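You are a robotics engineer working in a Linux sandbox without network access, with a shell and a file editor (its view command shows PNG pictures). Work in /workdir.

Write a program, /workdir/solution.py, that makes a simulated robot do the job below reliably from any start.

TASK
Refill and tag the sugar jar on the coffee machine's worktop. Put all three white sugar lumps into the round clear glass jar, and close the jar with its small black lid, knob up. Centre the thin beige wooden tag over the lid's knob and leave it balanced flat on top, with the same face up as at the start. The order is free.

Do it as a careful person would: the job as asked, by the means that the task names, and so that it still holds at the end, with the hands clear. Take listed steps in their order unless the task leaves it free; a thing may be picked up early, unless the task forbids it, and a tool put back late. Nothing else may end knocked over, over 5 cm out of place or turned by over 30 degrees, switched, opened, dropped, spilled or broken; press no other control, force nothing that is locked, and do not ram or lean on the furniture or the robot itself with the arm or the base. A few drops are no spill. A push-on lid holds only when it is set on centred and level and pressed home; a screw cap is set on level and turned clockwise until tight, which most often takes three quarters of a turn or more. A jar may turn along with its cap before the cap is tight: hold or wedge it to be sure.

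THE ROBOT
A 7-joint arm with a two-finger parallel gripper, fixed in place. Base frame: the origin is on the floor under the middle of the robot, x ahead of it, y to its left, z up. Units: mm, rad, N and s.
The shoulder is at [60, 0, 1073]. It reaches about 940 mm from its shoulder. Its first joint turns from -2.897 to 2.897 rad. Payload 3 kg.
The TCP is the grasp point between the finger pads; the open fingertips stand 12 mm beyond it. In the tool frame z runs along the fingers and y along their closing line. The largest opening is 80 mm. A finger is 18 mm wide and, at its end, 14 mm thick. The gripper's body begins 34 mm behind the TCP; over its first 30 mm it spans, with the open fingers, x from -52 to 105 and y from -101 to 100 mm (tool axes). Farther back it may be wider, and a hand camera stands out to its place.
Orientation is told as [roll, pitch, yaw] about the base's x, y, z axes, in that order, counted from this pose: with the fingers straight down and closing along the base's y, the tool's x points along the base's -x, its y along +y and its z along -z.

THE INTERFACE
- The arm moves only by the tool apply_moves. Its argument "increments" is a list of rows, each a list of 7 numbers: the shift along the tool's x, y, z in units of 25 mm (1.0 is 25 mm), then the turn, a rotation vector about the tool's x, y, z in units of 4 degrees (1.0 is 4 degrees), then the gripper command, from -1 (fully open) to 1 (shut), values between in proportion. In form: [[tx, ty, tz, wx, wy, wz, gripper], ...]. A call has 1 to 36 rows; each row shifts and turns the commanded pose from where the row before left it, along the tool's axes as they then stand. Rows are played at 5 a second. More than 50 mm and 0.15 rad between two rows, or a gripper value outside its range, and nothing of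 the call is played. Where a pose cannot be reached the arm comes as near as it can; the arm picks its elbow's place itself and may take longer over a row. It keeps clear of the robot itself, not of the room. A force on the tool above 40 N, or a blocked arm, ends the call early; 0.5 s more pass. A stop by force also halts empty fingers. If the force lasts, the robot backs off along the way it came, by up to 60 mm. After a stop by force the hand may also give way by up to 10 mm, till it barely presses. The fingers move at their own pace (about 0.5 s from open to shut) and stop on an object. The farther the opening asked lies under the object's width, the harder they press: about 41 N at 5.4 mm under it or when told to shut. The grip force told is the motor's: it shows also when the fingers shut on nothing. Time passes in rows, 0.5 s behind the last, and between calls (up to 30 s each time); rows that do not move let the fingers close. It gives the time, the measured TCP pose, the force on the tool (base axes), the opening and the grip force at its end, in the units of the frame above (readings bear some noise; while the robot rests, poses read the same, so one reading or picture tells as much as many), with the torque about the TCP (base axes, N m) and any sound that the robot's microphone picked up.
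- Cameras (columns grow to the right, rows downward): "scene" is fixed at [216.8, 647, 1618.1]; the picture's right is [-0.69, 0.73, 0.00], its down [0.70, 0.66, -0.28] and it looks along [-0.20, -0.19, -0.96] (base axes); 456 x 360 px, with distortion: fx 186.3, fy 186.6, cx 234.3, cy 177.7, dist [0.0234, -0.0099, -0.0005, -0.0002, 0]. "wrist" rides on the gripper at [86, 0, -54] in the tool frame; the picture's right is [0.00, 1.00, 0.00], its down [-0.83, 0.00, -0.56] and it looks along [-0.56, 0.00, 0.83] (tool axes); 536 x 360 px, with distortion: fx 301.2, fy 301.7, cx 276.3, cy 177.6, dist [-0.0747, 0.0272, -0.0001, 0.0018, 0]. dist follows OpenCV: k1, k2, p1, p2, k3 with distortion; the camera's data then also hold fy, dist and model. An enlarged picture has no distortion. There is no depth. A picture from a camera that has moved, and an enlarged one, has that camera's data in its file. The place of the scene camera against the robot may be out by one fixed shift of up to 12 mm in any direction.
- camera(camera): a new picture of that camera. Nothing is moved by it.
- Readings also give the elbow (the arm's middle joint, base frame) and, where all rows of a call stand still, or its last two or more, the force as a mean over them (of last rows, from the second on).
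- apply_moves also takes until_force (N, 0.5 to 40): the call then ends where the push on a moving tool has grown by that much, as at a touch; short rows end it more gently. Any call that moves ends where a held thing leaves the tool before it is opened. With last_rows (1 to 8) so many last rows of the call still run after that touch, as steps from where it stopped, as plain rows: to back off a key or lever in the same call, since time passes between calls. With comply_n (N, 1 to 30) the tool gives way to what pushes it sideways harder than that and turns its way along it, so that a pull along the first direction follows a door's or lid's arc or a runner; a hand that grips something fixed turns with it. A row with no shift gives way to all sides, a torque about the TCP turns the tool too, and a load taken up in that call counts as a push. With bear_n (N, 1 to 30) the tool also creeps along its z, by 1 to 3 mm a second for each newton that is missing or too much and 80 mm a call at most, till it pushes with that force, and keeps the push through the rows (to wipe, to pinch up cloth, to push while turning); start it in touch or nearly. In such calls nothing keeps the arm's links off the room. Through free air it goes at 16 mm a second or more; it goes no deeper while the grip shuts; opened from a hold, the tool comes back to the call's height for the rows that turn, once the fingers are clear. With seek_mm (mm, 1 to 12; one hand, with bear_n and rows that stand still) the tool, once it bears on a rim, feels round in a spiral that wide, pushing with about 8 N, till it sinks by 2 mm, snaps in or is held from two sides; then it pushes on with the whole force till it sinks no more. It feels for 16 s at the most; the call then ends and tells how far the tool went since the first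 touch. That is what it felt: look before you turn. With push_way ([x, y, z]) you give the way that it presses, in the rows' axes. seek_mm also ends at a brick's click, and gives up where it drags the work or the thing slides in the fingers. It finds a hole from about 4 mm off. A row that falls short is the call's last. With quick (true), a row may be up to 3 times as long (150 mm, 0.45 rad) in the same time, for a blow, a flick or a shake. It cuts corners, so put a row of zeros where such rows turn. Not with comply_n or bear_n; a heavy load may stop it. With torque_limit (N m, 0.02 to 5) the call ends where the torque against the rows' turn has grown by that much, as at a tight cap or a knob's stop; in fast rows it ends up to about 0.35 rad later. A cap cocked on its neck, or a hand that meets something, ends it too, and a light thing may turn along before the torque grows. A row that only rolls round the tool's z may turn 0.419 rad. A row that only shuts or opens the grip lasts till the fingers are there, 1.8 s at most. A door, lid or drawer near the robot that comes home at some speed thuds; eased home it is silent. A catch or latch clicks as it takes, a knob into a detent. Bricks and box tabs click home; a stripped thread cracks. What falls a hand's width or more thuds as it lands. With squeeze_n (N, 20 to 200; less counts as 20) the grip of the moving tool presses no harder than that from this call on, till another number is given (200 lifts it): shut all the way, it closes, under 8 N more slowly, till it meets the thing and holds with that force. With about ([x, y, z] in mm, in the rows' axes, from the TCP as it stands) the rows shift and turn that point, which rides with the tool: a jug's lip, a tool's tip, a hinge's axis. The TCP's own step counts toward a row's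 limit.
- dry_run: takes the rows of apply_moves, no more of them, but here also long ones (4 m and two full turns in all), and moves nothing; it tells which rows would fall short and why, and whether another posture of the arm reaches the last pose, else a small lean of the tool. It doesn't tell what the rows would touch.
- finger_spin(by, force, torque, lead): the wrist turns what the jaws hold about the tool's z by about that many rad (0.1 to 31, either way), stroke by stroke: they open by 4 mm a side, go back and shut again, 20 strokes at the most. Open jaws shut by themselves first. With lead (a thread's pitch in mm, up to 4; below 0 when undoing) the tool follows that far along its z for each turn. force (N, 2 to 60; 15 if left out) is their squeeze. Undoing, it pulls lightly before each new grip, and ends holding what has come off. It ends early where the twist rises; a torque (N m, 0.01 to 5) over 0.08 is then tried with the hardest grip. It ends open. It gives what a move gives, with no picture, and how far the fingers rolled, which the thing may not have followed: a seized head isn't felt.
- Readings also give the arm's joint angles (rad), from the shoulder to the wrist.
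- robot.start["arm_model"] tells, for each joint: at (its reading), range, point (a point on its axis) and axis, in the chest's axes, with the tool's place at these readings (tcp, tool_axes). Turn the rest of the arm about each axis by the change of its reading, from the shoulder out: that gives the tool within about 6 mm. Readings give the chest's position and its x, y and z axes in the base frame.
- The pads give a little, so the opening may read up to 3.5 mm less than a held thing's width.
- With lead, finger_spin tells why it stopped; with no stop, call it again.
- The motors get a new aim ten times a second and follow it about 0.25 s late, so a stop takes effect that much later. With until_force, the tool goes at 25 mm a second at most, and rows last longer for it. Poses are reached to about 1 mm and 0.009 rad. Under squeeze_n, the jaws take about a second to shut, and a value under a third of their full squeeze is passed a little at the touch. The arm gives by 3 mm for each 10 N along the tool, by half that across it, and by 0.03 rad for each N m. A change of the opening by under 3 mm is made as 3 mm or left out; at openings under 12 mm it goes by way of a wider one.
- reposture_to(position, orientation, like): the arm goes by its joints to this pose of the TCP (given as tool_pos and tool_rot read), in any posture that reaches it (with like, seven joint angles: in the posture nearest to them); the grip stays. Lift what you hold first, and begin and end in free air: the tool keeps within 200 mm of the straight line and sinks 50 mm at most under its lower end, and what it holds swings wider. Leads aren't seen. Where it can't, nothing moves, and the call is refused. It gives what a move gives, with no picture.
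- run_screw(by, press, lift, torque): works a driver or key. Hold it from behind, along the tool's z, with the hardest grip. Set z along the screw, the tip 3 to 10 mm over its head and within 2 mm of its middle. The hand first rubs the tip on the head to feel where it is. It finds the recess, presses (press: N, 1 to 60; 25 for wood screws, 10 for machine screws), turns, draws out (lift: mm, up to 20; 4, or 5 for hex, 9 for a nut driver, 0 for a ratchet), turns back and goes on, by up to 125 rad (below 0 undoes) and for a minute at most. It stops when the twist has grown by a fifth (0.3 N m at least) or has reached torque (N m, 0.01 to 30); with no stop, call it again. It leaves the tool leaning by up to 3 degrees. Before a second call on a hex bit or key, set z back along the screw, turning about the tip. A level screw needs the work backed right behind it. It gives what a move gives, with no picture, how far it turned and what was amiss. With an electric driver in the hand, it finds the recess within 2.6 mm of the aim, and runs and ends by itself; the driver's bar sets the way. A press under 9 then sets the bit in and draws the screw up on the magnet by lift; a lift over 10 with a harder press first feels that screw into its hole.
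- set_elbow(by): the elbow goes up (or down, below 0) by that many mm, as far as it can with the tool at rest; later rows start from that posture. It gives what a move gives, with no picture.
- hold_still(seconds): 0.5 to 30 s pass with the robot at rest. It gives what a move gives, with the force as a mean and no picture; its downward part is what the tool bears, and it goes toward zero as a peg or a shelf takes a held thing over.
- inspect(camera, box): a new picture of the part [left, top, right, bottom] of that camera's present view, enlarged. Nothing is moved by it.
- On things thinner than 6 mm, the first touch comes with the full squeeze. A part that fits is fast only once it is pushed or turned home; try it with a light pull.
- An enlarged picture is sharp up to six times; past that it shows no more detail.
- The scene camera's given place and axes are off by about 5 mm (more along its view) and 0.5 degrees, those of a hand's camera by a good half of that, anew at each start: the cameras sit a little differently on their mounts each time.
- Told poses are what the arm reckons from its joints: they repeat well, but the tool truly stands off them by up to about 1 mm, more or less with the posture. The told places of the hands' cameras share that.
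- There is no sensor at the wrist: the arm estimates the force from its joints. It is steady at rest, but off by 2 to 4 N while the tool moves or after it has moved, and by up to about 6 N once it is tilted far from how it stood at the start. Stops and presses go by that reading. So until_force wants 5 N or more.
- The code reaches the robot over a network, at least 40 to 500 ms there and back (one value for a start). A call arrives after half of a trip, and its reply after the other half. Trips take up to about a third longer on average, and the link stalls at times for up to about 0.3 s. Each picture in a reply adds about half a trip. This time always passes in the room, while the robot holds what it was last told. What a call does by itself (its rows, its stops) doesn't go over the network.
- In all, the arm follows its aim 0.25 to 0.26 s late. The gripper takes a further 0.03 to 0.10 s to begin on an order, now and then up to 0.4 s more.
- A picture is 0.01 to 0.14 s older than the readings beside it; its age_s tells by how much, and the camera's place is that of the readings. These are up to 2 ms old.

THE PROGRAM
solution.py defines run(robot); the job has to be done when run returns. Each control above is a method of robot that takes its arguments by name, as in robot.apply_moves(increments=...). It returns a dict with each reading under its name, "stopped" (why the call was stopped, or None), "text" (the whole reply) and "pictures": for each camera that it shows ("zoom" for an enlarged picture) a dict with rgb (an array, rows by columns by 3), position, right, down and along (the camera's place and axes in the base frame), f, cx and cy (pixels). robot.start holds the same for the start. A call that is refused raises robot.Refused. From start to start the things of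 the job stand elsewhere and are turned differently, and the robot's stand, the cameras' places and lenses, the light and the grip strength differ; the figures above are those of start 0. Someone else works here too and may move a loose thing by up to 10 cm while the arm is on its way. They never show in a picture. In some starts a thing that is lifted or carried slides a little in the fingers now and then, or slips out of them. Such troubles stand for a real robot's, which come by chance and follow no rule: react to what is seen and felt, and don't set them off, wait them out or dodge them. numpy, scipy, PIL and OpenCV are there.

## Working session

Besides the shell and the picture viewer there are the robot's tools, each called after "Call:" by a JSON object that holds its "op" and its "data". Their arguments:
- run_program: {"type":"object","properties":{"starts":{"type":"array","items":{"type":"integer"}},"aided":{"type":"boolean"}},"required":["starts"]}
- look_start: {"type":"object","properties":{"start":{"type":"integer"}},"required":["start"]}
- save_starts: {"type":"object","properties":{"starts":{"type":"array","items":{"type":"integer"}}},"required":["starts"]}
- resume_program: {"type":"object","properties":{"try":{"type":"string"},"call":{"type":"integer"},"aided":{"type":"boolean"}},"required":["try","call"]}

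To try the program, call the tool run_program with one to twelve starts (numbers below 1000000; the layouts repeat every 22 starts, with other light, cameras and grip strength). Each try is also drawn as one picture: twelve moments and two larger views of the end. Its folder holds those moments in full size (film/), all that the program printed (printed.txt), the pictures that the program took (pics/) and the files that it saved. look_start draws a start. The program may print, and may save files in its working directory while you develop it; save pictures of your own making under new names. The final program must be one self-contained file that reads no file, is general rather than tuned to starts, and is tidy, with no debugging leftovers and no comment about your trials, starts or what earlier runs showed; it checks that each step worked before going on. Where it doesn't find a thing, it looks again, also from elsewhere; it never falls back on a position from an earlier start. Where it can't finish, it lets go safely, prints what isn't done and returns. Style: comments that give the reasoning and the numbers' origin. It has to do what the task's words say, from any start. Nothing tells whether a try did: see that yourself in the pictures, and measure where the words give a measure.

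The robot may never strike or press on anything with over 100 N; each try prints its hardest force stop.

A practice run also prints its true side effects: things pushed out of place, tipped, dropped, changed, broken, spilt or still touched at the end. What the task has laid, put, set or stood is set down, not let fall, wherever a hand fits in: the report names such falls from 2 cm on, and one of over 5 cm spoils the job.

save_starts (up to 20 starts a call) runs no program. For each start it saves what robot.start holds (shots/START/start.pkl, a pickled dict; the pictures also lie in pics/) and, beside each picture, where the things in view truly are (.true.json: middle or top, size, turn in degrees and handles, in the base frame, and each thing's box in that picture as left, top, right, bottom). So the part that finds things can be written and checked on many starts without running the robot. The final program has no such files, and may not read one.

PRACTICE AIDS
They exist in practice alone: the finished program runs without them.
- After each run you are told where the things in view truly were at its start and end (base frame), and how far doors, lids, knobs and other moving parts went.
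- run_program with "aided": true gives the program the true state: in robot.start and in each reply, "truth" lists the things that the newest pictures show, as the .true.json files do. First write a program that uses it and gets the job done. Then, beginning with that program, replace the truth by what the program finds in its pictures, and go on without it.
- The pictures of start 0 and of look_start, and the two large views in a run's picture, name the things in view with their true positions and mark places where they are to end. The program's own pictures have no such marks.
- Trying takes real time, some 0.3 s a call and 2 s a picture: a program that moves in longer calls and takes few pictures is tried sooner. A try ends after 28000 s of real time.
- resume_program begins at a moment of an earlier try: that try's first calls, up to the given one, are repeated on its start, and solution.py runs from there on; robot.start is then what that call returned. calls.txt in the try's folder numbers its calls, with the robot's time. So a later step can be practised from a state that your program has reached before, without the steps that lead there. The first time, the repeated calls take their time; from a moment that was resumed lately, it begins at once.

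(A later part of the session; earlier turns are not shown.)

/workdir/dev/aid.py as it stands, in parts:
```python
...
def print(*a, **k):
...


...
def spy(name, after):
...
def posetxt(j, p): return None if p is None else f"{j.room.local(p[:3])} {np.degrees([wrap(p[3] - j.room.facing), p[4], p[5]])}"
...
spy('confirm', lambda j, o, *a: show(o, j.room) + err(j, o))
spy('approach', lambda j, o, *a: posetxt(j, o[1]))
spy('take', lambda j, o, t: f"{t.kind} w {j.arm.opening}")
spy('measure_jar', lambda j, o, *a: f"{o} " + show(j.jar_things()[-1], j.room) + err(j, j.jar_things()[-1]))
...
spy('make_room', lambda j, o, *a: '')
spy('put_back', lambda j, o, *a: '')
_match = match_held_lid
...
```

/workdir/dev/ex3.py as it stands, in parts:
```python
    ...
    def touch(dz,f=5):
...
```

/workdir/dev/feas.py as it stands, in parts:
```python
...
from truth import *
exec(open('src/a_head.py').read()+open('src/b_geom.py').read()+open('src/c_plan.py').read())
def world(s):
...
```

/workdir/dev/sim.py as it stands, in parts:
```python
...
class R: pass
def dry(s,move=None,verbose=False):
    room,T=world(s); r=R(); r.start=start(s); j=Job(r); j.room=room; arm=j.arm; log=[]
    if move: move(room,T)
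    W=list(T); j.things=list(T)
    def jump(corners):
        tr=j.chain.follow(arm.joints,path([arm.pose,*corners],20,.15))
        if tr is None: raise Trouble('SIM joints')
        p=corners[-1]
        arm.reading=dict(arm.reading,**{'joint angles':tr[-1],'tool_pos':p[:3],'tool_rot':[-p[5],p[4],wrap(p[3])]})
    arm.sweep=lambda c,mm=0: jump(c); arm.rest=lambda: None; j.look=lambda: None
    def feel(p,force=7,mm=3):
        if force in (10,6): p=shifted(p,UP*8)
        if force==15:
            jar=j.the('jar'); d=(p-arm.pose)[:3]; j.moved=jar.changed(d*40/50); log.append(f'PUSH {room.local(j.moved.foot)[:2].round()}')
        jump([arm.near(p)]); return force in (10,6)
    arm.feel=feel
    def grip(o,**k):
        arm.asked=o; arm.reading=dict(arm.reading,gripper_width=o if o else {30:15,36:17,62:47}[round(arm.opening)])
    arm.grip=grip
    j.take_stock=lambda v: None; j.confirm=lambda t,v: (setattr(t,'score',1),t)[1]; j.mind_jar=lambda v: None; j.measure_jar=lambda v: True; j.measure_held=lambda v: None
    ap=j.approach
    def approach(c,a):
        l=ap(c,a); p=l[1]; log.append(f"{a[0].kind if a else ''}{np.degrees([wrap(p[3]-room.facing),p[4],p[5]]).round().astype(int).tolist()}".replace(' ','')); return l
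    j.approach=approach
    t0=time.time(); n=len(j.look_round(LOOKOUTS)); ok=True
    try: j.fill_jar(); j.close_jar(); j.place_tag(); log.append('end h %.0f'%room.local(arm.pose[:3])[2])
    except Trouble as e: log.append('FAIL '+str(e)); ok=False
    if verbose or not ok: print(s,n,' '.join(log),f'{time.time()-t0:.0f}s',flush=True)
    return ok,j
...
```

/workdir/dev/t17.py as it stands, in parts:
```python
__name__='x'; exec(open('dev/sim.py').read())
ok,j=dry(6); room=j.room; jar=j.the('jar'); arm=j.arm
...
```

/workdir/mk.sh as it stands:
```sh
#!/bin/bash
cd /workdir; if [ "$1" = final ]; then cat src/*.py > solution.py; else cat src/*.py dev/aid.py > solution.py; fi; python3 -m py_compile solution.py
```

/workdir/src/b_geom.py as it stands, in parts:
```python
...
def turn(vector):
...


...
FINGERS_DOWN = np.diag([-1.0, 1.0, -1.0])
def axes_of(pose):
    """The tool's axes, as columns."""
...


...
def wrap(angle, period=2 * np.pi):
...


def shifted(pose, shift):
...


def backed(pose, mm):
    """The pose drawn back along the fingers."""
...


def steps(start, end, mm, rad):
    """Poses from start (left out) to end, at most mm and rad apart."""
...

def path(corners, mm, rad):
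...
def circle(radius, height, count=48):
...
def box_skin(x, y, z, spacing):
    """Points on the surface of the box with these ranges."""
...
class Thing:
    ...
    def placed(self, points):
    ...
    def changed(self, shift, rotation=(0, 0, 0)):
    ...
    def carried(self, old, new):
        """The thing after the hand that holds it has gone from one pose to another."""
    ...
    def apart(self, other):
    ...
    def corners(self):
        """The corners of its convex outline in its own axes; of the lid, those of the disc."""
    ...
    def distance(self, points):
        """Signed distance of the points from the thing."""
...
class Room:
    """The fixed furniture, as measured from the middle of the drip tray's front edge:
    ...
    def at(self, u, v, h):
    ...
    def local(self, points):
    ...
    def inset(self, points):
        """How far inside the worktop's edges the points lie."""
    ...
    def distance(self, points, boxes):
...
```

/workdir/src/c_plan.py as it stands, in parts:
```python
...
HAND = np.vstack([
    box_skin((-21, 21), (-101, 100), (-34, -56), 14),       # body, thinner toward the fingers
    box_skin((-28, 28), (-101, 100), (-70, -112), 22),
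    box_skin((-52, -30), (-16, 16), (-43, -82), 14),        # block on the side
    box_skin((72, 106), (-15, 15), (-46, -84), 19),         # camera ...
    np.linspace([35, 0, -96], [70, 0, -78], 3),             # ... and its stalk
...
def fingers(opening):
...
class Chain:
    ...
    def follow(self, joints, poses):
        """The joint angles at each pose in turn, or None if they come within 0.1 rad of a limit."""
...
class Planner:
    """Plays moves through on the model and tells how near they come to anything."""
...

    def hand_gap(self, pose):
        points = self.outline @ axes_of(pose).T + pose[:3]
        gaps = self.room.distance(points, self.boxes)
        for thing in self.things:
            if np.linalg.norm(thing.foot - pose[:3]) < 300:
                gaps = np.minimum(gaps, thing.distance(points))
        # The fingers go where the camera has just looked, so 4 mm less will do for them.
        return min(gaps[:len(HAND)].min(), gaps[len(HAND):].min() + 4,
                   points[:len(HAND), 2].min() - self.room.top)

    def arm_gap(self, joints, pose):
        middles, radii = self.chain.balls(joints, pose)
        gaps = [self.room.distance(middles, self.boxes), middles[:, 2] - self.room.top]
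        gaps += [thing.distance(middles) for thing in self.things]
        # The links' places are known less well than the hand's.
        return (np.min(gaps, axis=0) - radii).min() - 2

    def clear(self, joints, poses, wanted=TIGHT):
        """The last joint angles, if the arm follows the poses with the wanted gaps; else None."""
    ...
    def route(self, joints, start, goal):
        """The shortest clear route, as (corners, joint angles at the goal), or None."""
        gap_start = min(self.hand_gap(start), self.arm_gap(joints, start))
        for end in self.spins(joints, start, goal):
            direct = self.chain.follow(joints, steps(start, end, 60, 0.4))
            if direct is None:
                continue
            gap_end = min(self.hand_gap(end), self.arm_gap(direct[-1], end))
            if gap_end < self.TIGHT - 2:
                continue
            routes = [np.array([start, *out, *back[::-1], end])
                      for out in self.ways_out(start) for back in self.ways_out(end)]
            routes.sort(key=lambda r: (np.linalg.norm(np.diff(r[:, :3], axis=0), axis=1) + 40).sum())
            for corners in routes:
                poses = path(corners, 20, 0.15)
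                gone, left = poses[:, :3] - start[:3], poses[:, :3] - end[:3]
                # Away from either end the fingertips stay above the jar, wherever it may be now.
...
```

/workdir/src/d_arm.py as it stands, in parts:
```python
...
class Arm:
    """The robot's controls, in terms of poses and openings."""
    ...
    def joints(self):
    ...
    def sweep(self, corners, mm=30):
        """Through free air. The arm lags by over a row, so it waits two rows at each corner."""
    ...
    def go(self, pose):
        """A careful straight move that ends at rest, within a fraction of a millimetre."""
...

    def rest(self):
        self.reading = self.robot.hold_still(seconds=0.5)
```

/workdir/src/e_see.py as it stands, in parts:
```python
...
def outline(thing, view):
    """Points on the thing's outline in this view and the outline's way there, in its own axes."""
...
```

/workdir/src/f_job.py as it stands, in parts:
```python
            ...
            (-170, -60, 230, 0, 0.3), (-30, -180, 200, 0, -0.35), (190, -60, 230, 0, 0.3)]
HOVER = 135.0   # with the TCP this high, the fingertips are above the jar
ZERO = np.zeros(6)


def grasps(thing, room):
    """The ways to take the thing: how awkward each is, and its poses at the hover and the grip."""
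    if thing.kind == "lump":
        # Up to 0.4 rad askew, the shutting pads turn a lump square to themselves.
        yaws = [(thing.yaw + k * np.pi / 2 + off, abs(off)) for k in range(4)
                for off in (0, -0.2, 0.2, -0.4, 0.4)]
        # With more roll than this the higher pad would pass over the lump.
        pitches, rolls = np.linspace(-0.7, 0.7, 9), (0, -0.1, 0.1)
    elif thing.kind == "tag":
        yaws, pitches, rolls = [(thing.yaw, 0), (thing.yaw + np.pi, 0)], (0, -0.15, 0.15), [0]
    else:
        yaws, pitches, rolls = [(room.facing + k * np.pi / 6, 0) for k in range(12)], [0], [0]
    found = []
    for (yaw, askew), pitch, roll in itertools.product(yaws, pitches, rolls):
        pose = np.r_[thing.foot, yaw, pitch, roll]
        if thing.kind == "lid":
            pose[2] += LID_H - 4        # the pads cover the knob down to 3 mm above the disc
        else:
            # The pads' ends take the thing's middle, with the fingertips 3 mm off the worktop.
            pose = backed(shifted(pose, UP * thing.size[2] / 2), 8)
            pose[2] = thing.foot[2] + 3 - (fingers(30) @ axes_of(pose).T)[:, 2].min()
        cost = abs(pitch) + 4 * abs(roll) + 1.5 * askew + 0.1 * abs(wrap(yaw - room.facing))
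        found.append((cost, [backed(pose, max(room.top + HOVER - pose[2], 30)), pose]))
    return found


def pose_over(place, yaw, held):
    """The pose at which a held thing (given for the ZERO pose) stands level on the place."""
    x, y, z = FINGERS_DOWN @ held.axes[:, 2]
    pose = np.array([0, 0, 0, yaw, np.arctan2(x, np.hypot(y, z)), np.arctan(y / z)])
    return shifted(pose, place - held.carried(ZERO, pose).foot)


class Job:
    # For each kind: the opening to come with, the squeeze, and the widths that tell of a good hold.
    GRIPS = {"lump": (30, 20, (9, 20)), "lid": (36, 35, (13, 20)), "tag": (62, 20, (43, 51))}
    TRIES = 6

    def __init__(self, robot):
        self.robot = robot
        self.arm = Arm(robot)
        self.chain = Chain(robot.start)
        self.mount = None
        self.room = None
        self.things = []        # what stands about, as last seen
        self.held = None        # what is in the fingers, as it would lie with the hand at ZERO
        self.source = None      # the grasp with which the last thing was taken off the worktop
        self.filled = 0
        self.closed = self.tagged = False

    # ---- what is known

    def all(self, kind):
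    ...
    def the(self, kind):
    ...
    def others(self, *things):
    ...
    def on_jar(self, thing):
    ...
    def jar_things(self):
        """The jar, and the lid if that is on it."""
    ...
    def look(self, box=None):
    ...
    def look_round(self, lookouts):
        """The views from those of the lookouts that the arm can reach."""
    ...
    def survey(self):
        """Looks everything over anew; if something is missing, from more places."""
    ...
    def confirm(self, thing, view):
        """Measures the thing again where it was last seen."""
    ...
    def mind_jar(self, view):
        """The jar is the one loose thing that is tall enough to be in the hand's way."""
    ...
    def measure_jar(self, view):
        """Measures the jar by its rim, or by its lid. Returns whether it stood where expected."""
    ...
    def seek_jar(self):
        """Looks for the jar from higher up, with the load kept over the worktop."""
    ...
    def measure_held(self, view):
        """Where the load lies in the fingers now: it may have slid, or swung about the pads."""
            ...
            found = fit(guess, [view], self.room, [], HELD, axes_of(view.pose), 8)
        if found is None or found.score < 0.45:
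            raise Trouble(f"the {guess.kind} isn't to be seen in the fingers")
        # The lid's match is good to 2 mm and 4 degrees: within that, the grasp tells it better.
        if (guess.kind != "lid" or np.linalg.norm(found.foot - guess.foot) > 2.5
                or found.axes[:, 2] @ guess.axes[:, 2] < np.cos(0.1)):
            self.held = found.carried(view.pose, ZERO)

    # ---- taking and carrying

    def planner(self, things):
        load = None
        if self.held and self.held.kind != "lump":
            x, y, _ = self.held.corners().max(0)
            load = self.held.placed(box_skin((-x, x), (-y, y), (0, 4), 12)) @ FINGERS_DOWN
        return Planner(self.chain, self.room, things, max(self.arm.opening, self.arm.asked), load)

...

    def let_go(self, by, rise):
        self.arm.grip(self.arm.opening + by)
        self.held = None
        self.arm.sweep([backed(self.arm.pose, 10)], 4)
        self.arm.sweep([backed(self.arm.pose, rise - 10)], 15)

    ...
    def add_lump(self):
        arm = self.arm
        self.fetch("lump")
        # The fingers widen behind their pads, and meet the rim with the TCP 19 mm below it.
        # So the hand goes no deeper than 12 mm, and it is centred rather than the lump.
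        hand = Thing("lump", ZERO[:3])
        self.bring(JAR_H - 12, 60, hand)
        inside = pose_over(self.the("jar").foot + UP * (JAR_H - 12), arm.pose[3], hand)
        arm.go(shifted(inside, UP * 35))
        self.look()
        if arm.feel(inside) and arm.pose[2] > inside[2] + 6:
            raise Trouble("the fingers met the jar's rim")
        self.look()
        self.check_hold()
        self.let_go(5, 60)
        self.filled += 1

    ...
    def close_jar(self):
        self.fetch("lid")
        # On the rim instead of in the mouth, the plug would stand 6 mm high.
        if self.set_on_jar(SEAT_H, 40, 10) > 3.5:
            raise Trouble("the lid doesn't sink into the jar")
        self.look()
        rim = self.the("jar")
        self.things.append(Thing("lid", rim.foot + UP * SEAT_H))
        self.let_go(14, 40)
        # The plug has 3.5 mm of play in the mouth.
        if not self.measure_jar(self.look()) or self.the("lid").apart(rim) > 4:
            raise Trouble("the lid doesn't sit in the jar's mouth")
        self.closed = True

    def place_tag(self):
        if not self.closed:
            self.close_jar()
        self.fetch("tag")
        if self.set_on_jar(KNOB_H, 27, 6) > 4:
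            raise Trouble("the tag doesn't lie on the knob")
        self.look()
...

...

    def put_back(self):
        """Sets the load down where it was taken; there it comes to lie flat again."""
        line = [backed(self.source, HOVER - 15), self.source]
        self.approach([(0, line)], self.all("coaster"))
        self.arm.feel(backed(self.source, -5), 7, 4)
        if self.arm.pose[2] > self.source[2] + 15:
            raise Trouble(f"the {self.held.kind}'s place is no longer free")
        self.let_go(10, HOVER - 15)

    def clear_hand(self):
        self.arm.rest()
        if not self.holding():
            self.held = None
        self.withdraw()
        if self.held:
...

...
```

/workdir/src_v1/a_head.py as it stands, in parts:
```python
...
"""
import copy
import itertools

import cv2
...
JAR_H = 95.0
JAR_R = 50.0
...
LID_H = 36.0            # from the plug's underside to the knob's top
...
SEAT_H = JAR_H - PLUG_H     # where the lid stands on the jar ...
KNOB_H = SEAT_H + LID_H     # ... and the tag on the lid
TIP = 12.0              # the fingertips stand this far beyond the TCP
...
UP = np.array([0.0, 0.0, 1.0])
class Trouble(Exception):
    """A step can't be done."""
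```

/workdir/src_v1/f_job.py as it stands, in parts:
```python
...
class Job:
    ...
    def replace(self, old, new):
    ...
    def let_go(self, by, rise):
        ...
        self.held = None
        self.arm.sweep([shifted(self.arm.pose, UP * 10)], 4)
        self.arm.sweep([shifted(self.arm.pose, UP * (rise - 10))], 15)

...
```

View /tmp/s.png

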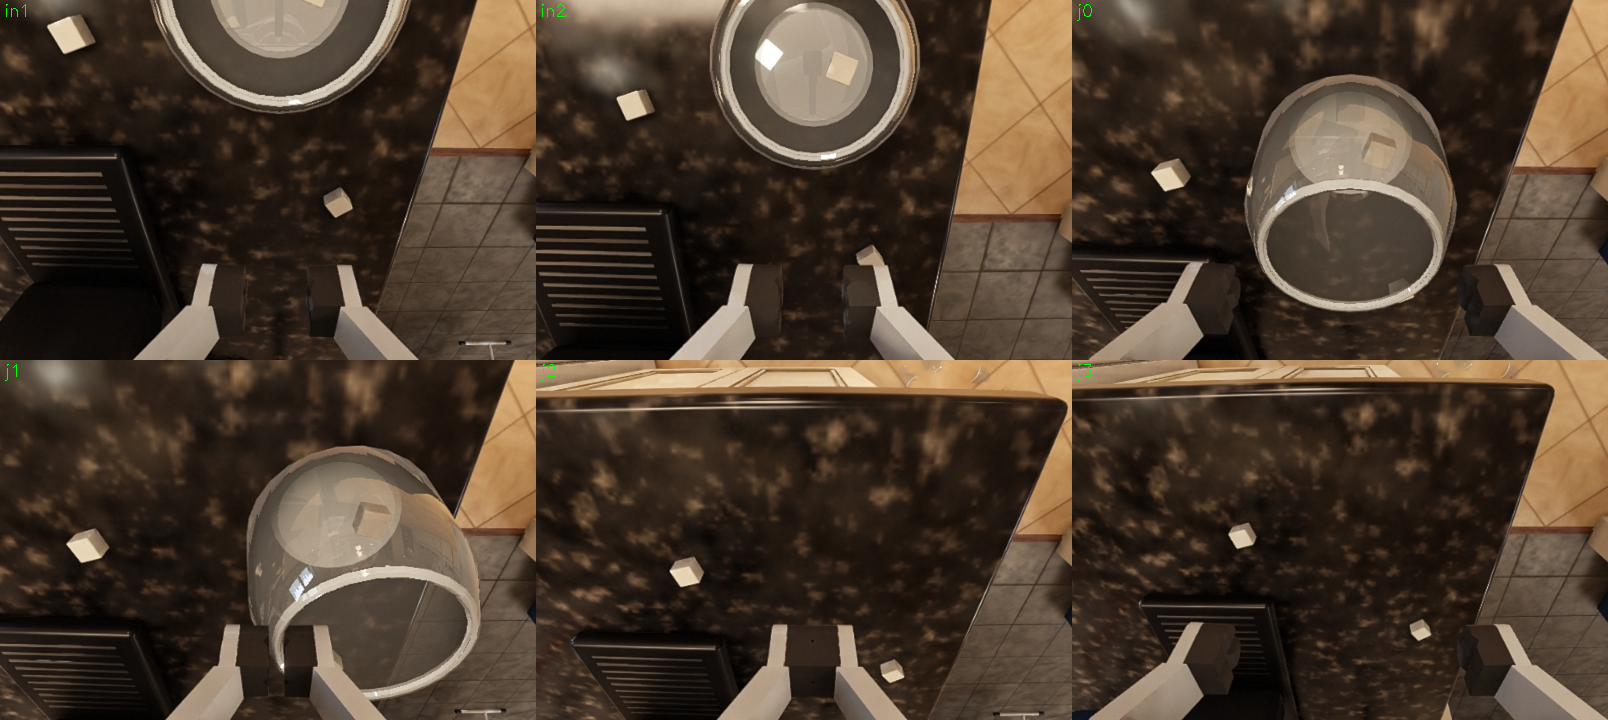

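```bash
cd /workdir && python3 - <<'E'
p='src/a_head.py'; s=open(p).read()
s=s.replace("import copy\nimport itertools\n","import collections\nimport copy\nimport heapq\nimport itertools\n")
open(p,'w').write(s)

p='src/c_plan.py'; s=open(p).read()
old=s[s.index("    def hand_gap(self, pose):"):s.index("    def arm_gap")]
s=s.replace(old,'''    def hand_gap(self, pose):
        points = self.outline @ axes_of(pose).T + pose[:3]
        gaps = self.room.distance(points, self.boxes)
        # The camera measures close by where the fingers go and where loose things stand,
        # so 4 mm less will do for those.
        gaps[len(HAND):] += 4
        for thing in self.things:
            if np.linalg.norm(thing.foot - pose[:3]) < 300:
                gaps = np.minimum(gaps, thing.distance(points) + 4)
        return min(gaps.min(), points[:len(HAND), 2].min() - self.room.top)

''')
s=s.replace('''            direct = self.chain.follow(joints, steps(start, end, 60, 0.4))
            if direct is None:
                continue
            gap_end = min(self.hand_gap(end), self.arm_gap(direct[-1], end))
''','''            # A quick trial, straight or by way of the air before the brewer, spares hopeless goals.
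            via = np.r_[self.room.at(0, -180, 200), (start[3] + end[3]) / 2, 0, 0]
            trial = (self.chain.follow(joints, steps(start, end, 60, 0.4))
                     or self.chain.follow(joints, path([start, via, end], 60, 0.4)))
            if trial is None:
                continue
            gap_end = min(self.hand_gap(end), self.arm_gap(trial[-1], end))
''')
open(p,'w').write(s)

p='src/f_job.py'; s=open(p).read()
a=s.index("HOVER = 135.0"); b=s.index("def pose_over")
s=s[:a]+'''HOVER = 135.0   # with the TCP this high, the fingertips are above the jar
ZERO = np.zeros(6)
# For each kind: the opening to come with, the squeeze, and the widths that tell of a good hold.
GRIPS = {"lump": (30, 20, (9, 20)), "lid": (36, 35, (13, 20)), "tag": (62, 20, (43, 51))}
# For each kind: the height at which it is let go in or on the jar, and the hover above that.
# The fingers widen behind their pads and would meet the rim with the TCP 19 mm below it, so they
# go 12 mm deep with a lump. From higher hovers the wrist would reach the wall cupboard.
SEATS = {"lump": (JAR_H - 12, 60), "lid": (SEAT_H, 40), "tag": (KNOB_H, 27)}
LEANS = (0, -0.15, 0.15, -0.3, 0.3)     # pitches that gain reach, or room beside the brewer

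# A way to work somewhere: how awkward it is, the opening, and its poses from a hover on.
Way = collections.namedtuple("Way", "cost opening poses")


def way_down(cost, opening, pose, room):
    """The way along the fingers, with a halt 30 mm short of the pose."""
    hover = backed(pose, max(room.top + HOVER - pose[2], 30))
    return Way(cost, opening, [hover, backed(pose, 30), pose])


def grasps(thing, room, leans=LEANS):
    """The ways to take the thing."""
    opening = GRIPS[thing.kind][0]
    manners = [(0, opening, 0, 0)]      # cost, opening, roll, and shift along the closing line
    if thing.kind == "lump":
        # Up to 0.4 rad askew, the shutting pads turn a lump square to themselves.
        yaws = [(thing.yaw + k * np.pi / 2 + off, abs(off)) for k in range(4)
                for off in (0, -0.2, 0.2, -0.4, 0.4)]
        leans = np.linspace(-0.7, 0.7, 15)      # beyond that the hand's body meets the worktop
        # With more roll the higher pad would pass over the lump. In a corner the hand may also
        # come wide open and off centre: one finger then rakes the lump in.
        manners += [(0.4, opening, -0.1, 0), (0.4, opening, 0.1, 0), (1, 80, 0, -28), (1, 80, 0, 28)]
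    elif thing.kind == "tag":
        yaws = [(thing.yaw, 0), (thing.yaw + np.pi, 0)]
    else:
        yaws = [(room.facing + k * np.pi / 6, 0) for k in range(12)]
    ways = []
    for (yaw, askew), pitch, (cost, opening, roll, aside) in itertools.product(yaws, leans, manners):
        pose = np.r_[thing.foot, yaw, pitch, roll]
        axes = axes_of(pose)
        if thing.kind == "lid":
            # The pads cover the knob, with the fingertips 20 mm above the lid's underside.
            aim, tips = LID_H - 10, 20
        else:
            aim, tips = thing.size[2] / 2, 3
        # The thing's middle, or the knob's, comes to lie 4 mm from the pads' ends.
        pose = shifted(pose, UP * aim - axes[:, 2] * (TIP - 4) + axes[:, 1] * aside)
        pose[2] = thing.foot[2] + tips - (fingers(opening) @ axes.T)[:, 2].min()
        cost += abs(pitch) + 1.5 * askew + 0.1 * abs(wrap(yaw - room.facing))
        ways.append(way_down(cost, opening, pose, room))
    return ways


'''+s[b:]
s=s.replace('''    # For each kind: the opening to come with, the squeeze, and the widths that tell of a good hold.
    GRIPS = {"lump": (30, 20, (9, 20)), "lid": (36, 35, (13, 20)), "tag": (62, 20, (43, 51))}
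    TRIES = 6
''','''    TRIES = 6
''')
s=s.replace("self.source = None      # the grasp with which the last thing was taken off the worktop","self.source = None      # the way in which the last thing was taken off the worktop")
a=s.index("    # ---- taking and carrying"); b=s.index("    def let_go")
s=s[:a]+'''    # ---- planning

    def planner(self, things, opening=None):
        load = None
        if self.held and self.held.kind != "lump":
            x, y, _ = self.held.corners().max(0)
            load = self.held.placed(box_skin((-x, x), (-y, y), (0, 4), 12)) @ FINGERS_DOWN
        return Planner(self.chain, self.room, things, opening or self.arm.opening, load)

    def plan(self, ways, things, aims):
        """Finds the best way that the arm can reach and follow, touching none of the things but
        the aims. Returns the route to its hover and the way, or None."""
        beside = [thing for thing in things if thing not in aims]
        planners = {opening: self.planner(beside, opening) for opening in {w.opening for w in ways}}
        queue = sorted((way.cost, number, False) for number, way in enumerate(ways))
        while queue:
            cost, number, weighed = heapq.heappop(queue)
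            way = ways[number]
            close = planners[way.opening]
            if not weighed:
                # Each mm of gap that is missing to 16 mm counts like 2 degrees of lean.
                gap = close.hand_gap(way.poses[-1])
                if gap >= close.TIGHT:
                    heapq.heappush(queue, (cost + 0.035 * max(16 - gap, 0), number, True))
                continue
            # Where the brewer overhangs the way, the hand slants in from the front or a side.
            for u, v in [(0, 0)] + [(0, -70), (70, 0), (-70, 0)] * (len(way.poses) > 2):
                poses = [shifted(way.poses[0], self.room.axes @ [u, v, 0]), *way.poses[1:]]
                line = np.vstack([poses[0], path(poses, 15, 1)])
                if all(close.hand_gap(pose) >= close.TIGHT for pose in line[::-1]):
                    route = self.planner(things, way.opening).route(
                        self.arm.joints, self.arm.pose, poses[0])
                    if route and close.clear(route[1], line) is not None:
                        return route[0], way._replace(poses=poses)
        return None

    def approach(self, plan):
        """Goes to the plan's hover, and returns its way."""
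        if plan is None:
            raise Trouble("the hand finds no room")
        route, way = plan
        if not self.held:
            self.arm.grip(way.opening)
        self.arm.sweep(route)
        return way

    def check_way(self, corners, aims):
        """Poses that were corrected after a closer look may use up half of the least gap."""
        poses = path([self.arm.pose, *map(self.arm.near, corners)], 15, 0.1)
        planner = self.planner(self.others(*aims))
        if planner.clear(self.arm.joints, poses, planner.TIGHT / 2) is None:
            raise Trouble("the hand's way is no longer clear")

    def plan_seat(self, load):
        """The plan for putting this load (given for the ZERO pose) into or onto the jar."""
        room, (height, hover) = self.room, SEATS[load.kind]
        place = self.the("jar").foot + UP * height
        ways = []
        for yaw in room.facing + np.arange(-8, 8) * np.pi / 8:
            # Edges show best with the dark worktop, not the floor, behind jar and load.
            behind = room.inset(place + turn(UP * yaw)[:, 0] * 150)
            cost = 0.1 * abs(yaw - room.facing) - min(behind, 60) / 600
            # With a lump it is the hand that has to be centred, and it may lean as it likes.
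            poses = ([np.r_[place, yaw, lean, 0] for lean in LEANS] if load.kind == "lump"
                     else [pose_over(place, yaw, load)])
            ways += [Way(cost + abs(pose[4]), load.width + 14, [shifted(pose, UP * hover), pose])
                     for pose in poses]
        return self.plan(ways, self.things, self.jar_things())

    def plan_grasp(self, thing, things):
        """Lid and tag have to be taken with a lean with which they can also be set on the jar."""
        leans = LEANS if thing.kind == "lump" else [
            lean for lean in LEANS
            if self.plan_seat(thing.carried(grasps(thing, self.room, [lean])[0].poses[-1], ZERO))]
        return self.plan(grasps(thing, self.room, leans), things, [thing])

    # ---- taking and carrying

    def raise_elbow(self):
        """Move by move the elbow drifts aside, till the shoulder is at its limits. So it is set
        upright again now and then, in the free air before the worktop."""
        arm = self.arm
        if abs(arm.joints[2]) > 0.6 and self.look_round([(0, -260, 300, 0, 0)]):
            x, y, _ = arm.pose[:3] - self.chain.points[0]
            arm.reposture([np.arctan2(y, x), arm.joints[1], 0, arm.joints[3], 0, *arm.joints[5:]])

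    def make_room(self, thing):
        """Slides the jar aside, so that the hand fits in at the thing beside it."""
        arm, room, jar = self.arm, self.room, self.the("jar")
        away = np.arctan2(*(jar.foot - thing.foot)[1::-1])
        for bearing in away + np.array(sorted(np.arange(-12, 13) * np.pi / 24, key=abs)):
            ahead = turn(UP * bearing)[:, 0]
            moved = jar.changed(ahead * 45)     # from 50 mm on it would be out of its place
            wall = moved.placed(circle(JAR_R + 8, 2))
            gaps = [room.inset(wall), room.distance(wall, [Room.TRAY] + Room.BREWER + Room.AROUND)]
            if np.min(gaps + [other.distance(wall) for other in self.others(jar)]) < 0:
                continue
            # Both fingertips push, which steers the jar, and 25 mm up, where it can't tip. The
            # hand leans away to keep its body off the glass. It touches with the TCP 62 mm from
            # the jar's middle.
            start = np.r_[jar.foot + UP * 30 - ahead * 72, bearing + np.pi, 0.55, 0]
            way = Way(0, 30, [backed(start, 120), start, shifted(start, ahead * 55)])
            push = self.plan([way], self.things, [jar])
            if push and self.plan_grasp(thing, self.others(jar) + [moved]):
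                break
        else:
            raise Trouble(f"the hand finds no room at the {thing.kind}")
        hover, start, end = self.approach(push).poses
        self.look()
        arm.go(start)
        self.look()
        arm.feel(end, 15)
        self.look()
        arm.go(start)
        arm.go(hover)
        self.things = self.others(jar) + [moved]
        self.survey()

    def take(self, thing, plan):
        """Goes to the thing, measuring it twice on the way, and lifts it."""
        arm = self.arm
        _, squeeze, (narrowest, widest) = GRIPS[thing.kind]
        way = self.approach(plan)
        hover, _, grasp = way.poses
        for _ in range(2):
            view = self.look()
            if not self.on_jar(thing):
                self.mind_jar(view)
            old, thing = thing, self.confirm(thing, view)
            grasp = grasp + np.r_[thing.foot - old.foot, wrap(thing.yaw - old.yaw), 0, 0]
            self.check_way([backed(grasp, 30), grasp], [thing])
            arm.go(backed(grasp, 30))
        if thing.kind == "tag":
            # The tag is thinner than heights are sure: the fingertips find the worktop by touch.
            arm.go(shifted(grasp, UP * 6))
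            arm.feel(shifted(grasp, -UP * 8))
            if arm.pose[2] > grasp[2]:
                raise Trouble("the fingers didn't come down beside the tag")
            arm.sweep([shifted(arm.pose, UP)])
        elif arm.feel(grasp) and arm.pose[2] > grasp[2] + 2:
            raise Trouble(f"the fingers met something on the way to the {thing.kind}")
        held = thing.carried(arm.pose, ZERO)
        held.foot[1] = 0        # the fingers centre it as they shut
        arm.grip(0, squeeze_n=squeeze)
        if not narrowest < arm.opening < widest:
            arm.grip(way.opening)
            raise Trouble(f"the fingers didn't get the {thing.kind}")
        self.held, self.things = held, self.others(thing)
        poses = [arm.near(hover), backed(arm.pose, 30), arm.pose]
        if not self.on_jar(thing):
            self.source = Way(0, arm.opening + 10, poses)
        arm.sweep([poses[1]], 8)
        arm.sweep([poses[0]], 20)
        self.check_hold()

    def fetch(self, kind):
        """Takes the thing of this kind that is nearest to the jar; or, if the hand finds no room
        there, the next one. If it finds room at none, the jar has to give way."""
        self.raise_elbow()
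        while True:
            self.the(kind)
            things = sorted(self.all(kind), key=self.the("jar").apart)
            for thing in things:
                plan = self.plan_grasp(thing, self.things)
                if plan:
                    return self.take(thing, plan)
            if self.pushed or len(self.jar_things()) > 1:
                raise Trouble(f"the hand finds no room at the {kind}")
            self.make_room(things[0])
            self.pushed = True

    def holding(self):
        return self.held is not None and self.arm.opening > 3

    def check_hold(self):
        if not self.holding():
            raise Trouble(f"the {self.held.kind} has slipped out of the fingers")

    def bring(self):
        """Carries the load to its hover over the jar, wherever that is now.
        Returns the view from there."""
        for _ in range(4):
            self.approach(self.plan_seat(self.held))
            view = self.look()
            self.check_hold()
            if self.measure_jar(view):
                return view
            self.seek_jar()
        raise Trouble("the jar doesn't stay in its place")

    def set_on_jar(self, force):
        """Centres the load over the jar and lowers it until it bears.
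        Returns by how much it then stands too high."""
        arm, height = self.arm, SEATS[self.held.kind][0]
        self.measure_held(self.bring())
        for _ in range(3):
            seat = pose_over(self.the("jar").foot + UP * height, arm.pose[3], self.held)
            self.check_way([shifted(seat, UP * 15), seat], self.jar_things())
            arm.go(shifted(seat, UP * 15))
            view = self.look()
            self.check_hold()
            self.measure_held(view)
            load = self.held.carried(ZERO, arm.pose)
            if load.apart(self.the("jar")) < 1.2 and load.tilt < 0.04:
                break
        else:
            raise Trouble(f"the {load.kind} doesn't keep still in the fingers")
        seat = pose_over(self.the("jar").foot + UP * height, arm.pose[3], self.held)
        if not arm.feel(shifted(seat, -UP * 8), force, 2):
            raise Trouble(f"the {load.kind} met nothing to stand on")
        return arm.pose[2] - seat[2]

'''+s[b:]
s=s.replace("load.width + 14","GRIPS[load.kind][0]")
s=s.replace("self.closed = self.tagged = False\n\n    # ---- what","self.pushed = self.closed = self.tagged = False\n\n    # ---- what")
a=s.index("        # The fingers widen behind their pads, and meet the rim"); b=s.index("        arm.go(shifted(inside, UP * 35))")
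s=s[:a]+'''        self.bring()
        inside = np.r_[self.the("jar").foot + UP * SEATS["lump"][0], arm.pose[3:]]
'''+s[b:]
s=s.replace("self.set_on_jar(SEAT_H, 40, 10)","self.set_on_jar(10)").replace("self.set_on_jar(KNOB_H, 27, 6)","self.set_on_jar(6)")
s=s.replace('''        self.arm.sweep([backed(self.arm.pose, 10)], 4)
        self.arm.sweep([backed(self.arm.pose, rise - 10)], 15)''','''        self.arm.sweep([shifted(self.arm.pose, UP * 10)], 4)
        self.arm.sweep([shifted(self.arm.pose, UP * (rise - 10))], 15)''')
a=s.index("    def put_back"); b=s.index("    def clear_hand")
s=s[:a]+'''    def put_back(self):
        """Sets the load down where it was taken; there it comes to lie flat again."""
        arm = self.arm
        hover, near, grasp = self.approach(
            self.plan([self.source], self.things, self.all("coaster"))).poses
        arm.go(near)
        arm.feel(backed(grasp, -5))
        if arm.pose[2] > grasp[2] + 15:
            raise Trouble(f"the {self.held.kind}'s place is no longer free")
        arm.grip(self.source.opening)
        self.held = None
        arm.sweep([arm.near(near), arm.near(hover)], 10)

'''+s[b:]
open(p,'w').write(s)

p='src/d_arm.py'; s=open(p).read()
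s=s.replace('''    def rest(self):''','''    def reposture(self, like):
        """The same pose, with the joints as near as can be to these angles."""
        try:
            self.reading = self.robot.reposture_to(
                position=self.reading["tool_pos"], orientation=self.reading["tool_rot"],
                like=[float(angle) for angle in like])
        except self.robot.Refused:
            print("The arm keeps its posture.")

    def rest(self):''')
open(p,'w').write(s)

p='dev/sim.py'; s=open(p).read()
s=s.replace("j.moved=jar.changed(d*40/50)","j.moved=jar.changed(d*45/55)")
s=s.replace("{30:15,36:17,62:47}[round(arm.opening)]","{30:15,80:15,36:17,62:47}[round(arm.opening)]")
a=s.index("    def approach(c,a):"); b=s.index("    j.approach=")
s=s[:a]+'''    def approach(pl):
        w=ap(pl); p=w.poses[-1]; sl=np.linalg.norm(np.cross(axes_of(p)[:,2],(w.poses[0]-w.poses[1])[:3]))>10 and len(w.poses)>2
        log.append(f"{'>' if j.held else {30:'L',80:'RAKE',36:'lid',62:'tag'}[w.opening]}{'/'*int(sl)}{np.degrees([wrap(p[3]-room.facing),p[4],p[5]]).round().astype(int).tolist()}".replace(' ','').replace(',0]',']')); return w
    def reposture(like):
        q=j.chain.follow(np.array(like),[arm.pose]); log.append('RE' if q else 'REFAIL')
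        if q: arm.reading=dict(arm.reading,**{'joint angles':q[0]})
    arm.reposture=reposture
'''+s[b:]
open(p,'w').write(s)
p='dev/aid.py'; s=open(p).read()
s=s.replace("posetxt(j, o[1]))","posetxt(j, o.poses[-1]) + f' open {o.opening} q3 {j.arm.joints[2]:.2f}')").replace("lambda j, o, t: f\"{t.kind} w","lambda j, o, t, p: f\"{t.kind} w")
s=s.replace("spy('put_back'","""_rep = Arm.reposture
def reposture(self, like):
    p = self.pose; _rep(self, like); print('reposture', np.round(like, 2).tolist(), self.joints.tolist(), self.pose - p, self.reading.get('stopped'))
Arm.reposture = reposture
spy('put_back'""")
open(p,'w').write(s)
E
./mk.sh; python3 dev/sim.py 0 1 2 3 4 5 6 7 8 9 10 > /tmp/a.txt 2>&1 & python3 dev/sim.py 11 12 13 14 15 16 17 18 19 20 21 > /tmp/b.txt 2>&1; wait; cat /tmp/a.txt /tmp/b.txt
```

```text
0 6 L[-17,0] >[0,0] L[20,-6] >[0,0] L[-3,0] >[0,0] lid[0,0] >[0,0] tag[30,0] >[0,0] end h 365 4s
1 6 L/[-122,-17] >[0,0] RE L/[30,17] >[0,0] L[15,0] >[0,0] lid[0,0] >[0,0] tag[41,0] >[0,0] end h 365 7s
2 6 RE L[-9,-6] >[0,0] L[45,0] >[0,0] L/[-110,29] >[0,0] lid[0,0] >[0,0] tag[-82,0] >[0,0] end h 365 14s
3 6 L[-1,0] >[0,0] L[-18,0] >[0,0] L[29,0] >[0,0] lid[0,0] >[0,0] tag[-45,0] >[0,0] end h 365 2s
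4 5 L/[84,11] >[0,0] L[-19,0] >[0,0] L[33,-11] >[0,0] lid[0,0] >[0,0] tag[-73,0] >[0,0] end h 365 4s
5 5 L[-16,-11] >[0,0] L[-36,0] >[0,0] L[-37,0] >[0,0] lid[0,0] >[0,0] tag[89,0] >[0,0] end h 365 4s
6 5 L[-36,0] >[-68,0] L[5,0] >[-68,0] FAIL the hand finds no room at the lump 6s
7 5 L[62,-23] >[0,0] L/[-41,-6] >[0,0] L[41,-6] >[0,0] lid[0,0] >[0,0] tag[71,0] >[0,0] end h 365 2s
8 6 L[-46,0] >[-45,-9] L[-8,0] >[-45,-9] L/[-23,-23,-6] >[-45,-9] lid[0,0] >[-68,0] tag[-15,0] >[-68,0] end h 365 113s
9 5 L[24,0] >[0,-9] L[-29,0] >[0,-9] L[48,-6] >[0,-9] lid[0,-9] >[0,-9] tag[58,-9] >[0,-9] end h 365 9s
10 5 L[106,11] >[0,0] L/[-143,6] >[0,0] L[23,0] >[0,0] lid[0,0] >[0,0] tag[80,0] >[0,0] end h 365 4s
11 6 L[-12,-6] >[0,0] L/[89,23] >[0,0] L[-32,0] >[0,0] lid[0,0] >[0,0] tag[43,0] >[0,0] end h 365 3s
12 6 L/[-76,0] >[0,0] RE L/[-58,-11] >[0,0] L[8,0] >[0,0] lid[0,0] >[0,0] FAIL the hand finds no room at the tag 3s
13 6 L[-12,-11] >[0,0] L[4,0] >[0,0] L[77,-23] >[0,0] lid[0,0] >[0,0] tag[72,0] >[0,0] end h 365 27s
14 6 L[54,-23] >[0,0] L[38,0] >[0,0] L[6,0] >[0,0] lid[0,0] >[0,0] tag[-61,0] >[0,0] end h 365 2s
15 5 L[15,-23] >[-45,0] L/[-40,0] >[-45,0] L[-28,0] >[-45,0] lid[0,0] >[-45,0] tag[-4,0] >[-45,0] end h 365 4s
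16 6 L[-41,0] >[0,0] L[-90,0] >[0,0] L[-33,0] >[0,0] lid[0,0] >[0,0] tag[-10,0] >[0,0] end h 365 3s
17 6 L[-69,0] >[0,0] L[-2,0] >[0,0] L[-16,0] >[0,0] lid[0,0] >[0,0] tag[-9,-9] >[0,-9] end h 365 2s
18 6 L[81,0] >[0,0] L[74,0] >[0,0] L[-31,0] >[0,0] lid[0,0] >[0,0] tag/[87,0] >[0,0] end h 365 2s
19 6 L[12,0] >[0,0] L[-4,0] >[0,0] L[-1,0] >[0,0] lid[0,0] >[0,0] tag[-52,-9] >[0,-9] end h 365 3s
20 6 RE L/[107,6] >[0,0] L[-44,0] >[0,0] L[3,0] >[0,0] lid[0,0] >[0,0] tag[-62,0] >[0,0] end h 365 2s
21 6 RE L[-34,0] >[-22,0] L[-115,40] >[-22,0] L[4,0] >[-22,0] lid[0,0] >[-22,0] tag[-19,-17] >[-22,-17] end h 365 71s
```

```bash
cd /workdir && cat > dev/t18.py <<'E'
__name__='x'; exec(open('dev/sim.py').read())
def why(P,pose):
    pts=P.outline@axes_of(pose).T+pose[:3]; out=[]
    for b in P.boxes:
        d=P.room.distance(pts,[b]); 
        if d.min()<10: out.append((round(d.min()),b,P.outline[d.argmin()].round().tolist()))
    for t in P.things:
        d=t.distance(pts)
        if d.min()<10: out.append((round(d.min()),t.kind,P.outline[d.argmin()].round().tolist()))
    return out
if sys.argv[1]=='12':
  ok,j=dry(12); room=j.room; tag=j.the('tag'); P=j.planner(j.others(tag),62)
  for w in grasps(tag,room,(0,-.15,.15,-.3,.3,-.45,.45,-.6,.6)):
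    print(np.degrees([wrap(w.poses[-1][3]-room.facing),w.poses[-1][4]]).round(),why(P,w.poses[2]),'|',why(P,w.poses[1]))
else:
  ok,j=dry(6); room=j.room; jar=j.the('jar'); lump=j.the('lump'); P=j.planner([],30)
  for deg in np.arange(97.5,136,7.5):
    bearing=room.yaw+np.radians(deg); ahead=turn(UP*bearing)[:,0]
    st=np.r_[jar.foot+UP*30-ahead*72,bearing+np.pi,.55,0]; way=Way(0,30,[backed(st,120),st,shifted(st,ahead*55)])
    g=j.plan_grasp(lump,j.others(jar)+[jar.changed(ahead*45)])
    print(deg,j.plan([way],j.things,[jar]) is not None,why(P,st),g and (g[1].opening,np.degrees([wrap(g[1].poses[-1][3]-room.facing),*g[1].poses[-1][4:]]).round()))
E
python3 dev/t18.py 12 | cut -c1-300; python3 dev/t18.py 6 | cut -c1-300
```

```text
12 6 L/[-76,0] >[0,0] RE L/[-58,-11] >[0,0] L[8,0] >[0,0] lid[0,0] >[0,0] FAIL the hand finds no room at the tag 3s
[141.   0.] [(4, ((-67, 67), (6, 250), (175, 257)), [-37.0, -91.0, -156.0])] | [(-4, ((-67, 67), (6, 250), (175, 257)), [-12.0, -91.0, -136.0])]
[141.  -9.] [(-1, ((-67, 67), (6, 250), (175, 257)), [-37.0, -91.0, -156.0])] | [(-3, ((-67, 67), (6, 250), (175, 257)), [-37.0, -91.0, -136.0])]
[141.   9.] [(3, ((-67, 67), (6, 250), (175, 257)), [12.0, -91.0, -156.0])] | [(-7, ((-67, 67), (6, 250), (175, 257)), [12.0, -91.0, -156.0])]
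[141. -17.] [] | []
[141.  17.] [(-2, ((-67, 67), (6, 250), (175, 257)), [37.0, -91.0, -156.0])] | [(-10, ((-67, 67), (6, 250), (175, 257)), [37.0, -91.0, -156.0])]
[141. -26.] [] | []
[141.  26.] [(1, ((-67, 67), (6, 250), (175, 257)), [37.0, -91.0, -156.0])] | [(0, ((-67, 67), (6, 250), (175, 257)), [37.0, -91.0, -136.0])]
[141. -34.] [] | []
[141.  34.] [] | []
[-39.   0.] [] | [(-1, ((-67, 67), (6, 250), (175, 257)), [-6.0, 106.0, -131.0])]
[-39.  -9.] [] | [(-1, ((-67, 67), (6, 250), (175, 257)), [-6.0, 106.0, -131.0])]
[-39.   9.] [] | [(4, ((-67, 67), (6, 250), (175, 257)), [6.0, 106.0, -131.0])]
[-39. -17.] [] | [(2, ((-67, 67), (6, 250), (175, 257)), [-6.0, 106.0, -131.0])]
[-39.  17.] [] | []
[-39. -26.] [] | []
[-39.  26.] [] | []
[-39. -34.] [] | []
[-39.  34.] [] | []
6 5 L[-36,0] >[-68,0] L[5,0] >[-68,0] FAIL the hand finds no room at the lump 6s
97.5 False [] None
105.0 False [] None
112.5 False [] None
120.0 False [(5, ((-14, 14), (38, 78), (150, 175)), [6.0, 106.0, -131.0])] None
127.5 False [(5, ((-14, 14), (38, 78), (150, 175)), [6.0, 106.0, -131.0])] None
135.0 False [(5, ((-14, 14), (38, 78), (150, 175)), [6.0, 106.0, -131.0])] None
```

```bash
cd /workdir && cat > dev/t19.py <<'E'
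__name__='x'; sys_argv=1
exec(open('dev/t18.py').read().split("if sys.argv[1]")[0])
ok,j=dry(6); room=j.room; jar=j.the('jar'); lump=j.the('lump'); arm=j.arm
print(room.local(lump.foot),room.local(jar.foot))
j.look_round([(-170,-150,200,0,0)])
P=j.planner([],80)
for yaw,sg in ((-90,-1),(-79,-1),(-101,-1),(90,1),(79,1),(101,1)):
  for pitch in (.2,.25,.3,.35):
    pose=np.r_[lump.foot,room.facing+np.radians(yaw),sg*pitch,0]; A=axes_of(pose)
    pose=shifted(pose,UP*6-A[:,2]*8+A[:,1]*28*sg); pose[2]=915+3-(fingers(80)@A.T)[:,2].min()
    q=j.chain.follow(arm.joints,steps(arm.pose,arm.near(pose),30,.2))
    if not q: print(yaw,pitch,'noik'); continue
    q2=j.chain.follow(q[-1],[backed(pose,30)])
    s=f'{yaw} {pitch} arm {P.arm_gap(q[-1],pose):.0f} {P.arm_gap(q2[-1],backed(pose,30)):.0f} hand {P.hand_gap(pose):.0f} jar'
    for deg in (90,105,120,135):
        Q=j.planner([jar.changed(turn(UP*(room.yaw+np.radians(deg)))[:,0]*46)],80); s+=f' {deg}:{min(Q.hand_gap(backed(pose,d)) for d in (0,15,30)):.0f}'
    print(s)
E
python3 dev/t19.py
```

```text
6 5 L[-36,0] >[-68,0] L[5,0] >[-68,0] FAIL the hand finds no room at the lump 6s
[-90.72 103.24   0.  ] [-172.75  100.41    0.  ]
-90 0.2 arm 3 9 hand 16 jar 90:-1 105:9 120:4 135:-3
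-90 0.25 arm 9 17 hand 17 jar 90:-5 105:6 120:4 135:-3
-90 0.3 arm 16 25 hand 17 jar 90:-9 105:2 120:4 135:-3
-90 0.35 arm 22 32 hand 17 jar 90:-12 105:-2 120:4 135:-3
-79 0.2 arm 1 6 hand 1 jar 90:-10 105:1 120:1 135:1
-79 0.25 arm 7 14 hand 1 jar 90:-13 105:-3 120:1 135:1
-79 0.3 arm 12 22 hand 1 jar 90:-15 105:-7 120:1 135:1
-79 0.35 arm 18 28 hand 1 jar 90:-17 105:-11 120:-1 135:1
-101 0.2 arm 6 12 hand 3 jar 90:-6 105:-10 120:-16 135:-26
-101 0.25 arm 13 20 hand 5 jar 90:-6 105:-10 120:-16 135:-26
-101 0.3 arm 19 29 hand 7 jar 90:-6 105:-10 120:-17 135:-26
-101 0.35 arm 27 37 hand 10 jar 90:-7 105:-10 120:-17 135:-25
90 0.2 arm -1 6 hand 16 jar 90:-1 105:1 120:1 135:1
90 0.25 arm 6 13 hand 17 jar 90:-4 105:4 120:4 135:4
90 0.3 arm 12 21 hand 17 jar 90:-8 105:2 120:10 135:10
90 0.35 arm 18 29 hand 17 jar 90:-12 105:-2 120:7 135:10
79 0.2 arm 2 8 hand 3 jar 90:-0 105:1 120:1 135:1
79 0.25 arm 9 17 hand 5 jar 90:-2 105:1 120:4 135:5
79 0.3 arm 16 26 hand 7 jar 90:-4 105:-2 120:0 135:3
79 0.35 arm 24 35 hand 10 jar 90:-7 105:-4 120:-2 135:-0
101 0.2 arm -3 3 hand 1 jar 90:-10 105:1 120:1 135:1
101 0.25 arm 3 10 hand 1 jar 90:-13 105:-3 120:-3 135:-3
101 0.3 arm 8 18 hand 1 jar 90:-15 105:-7 120:1 135:1
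101 0.35 arm 14 25 hand 1 jar 90:-17 105:-11 120:-1 135:1
```

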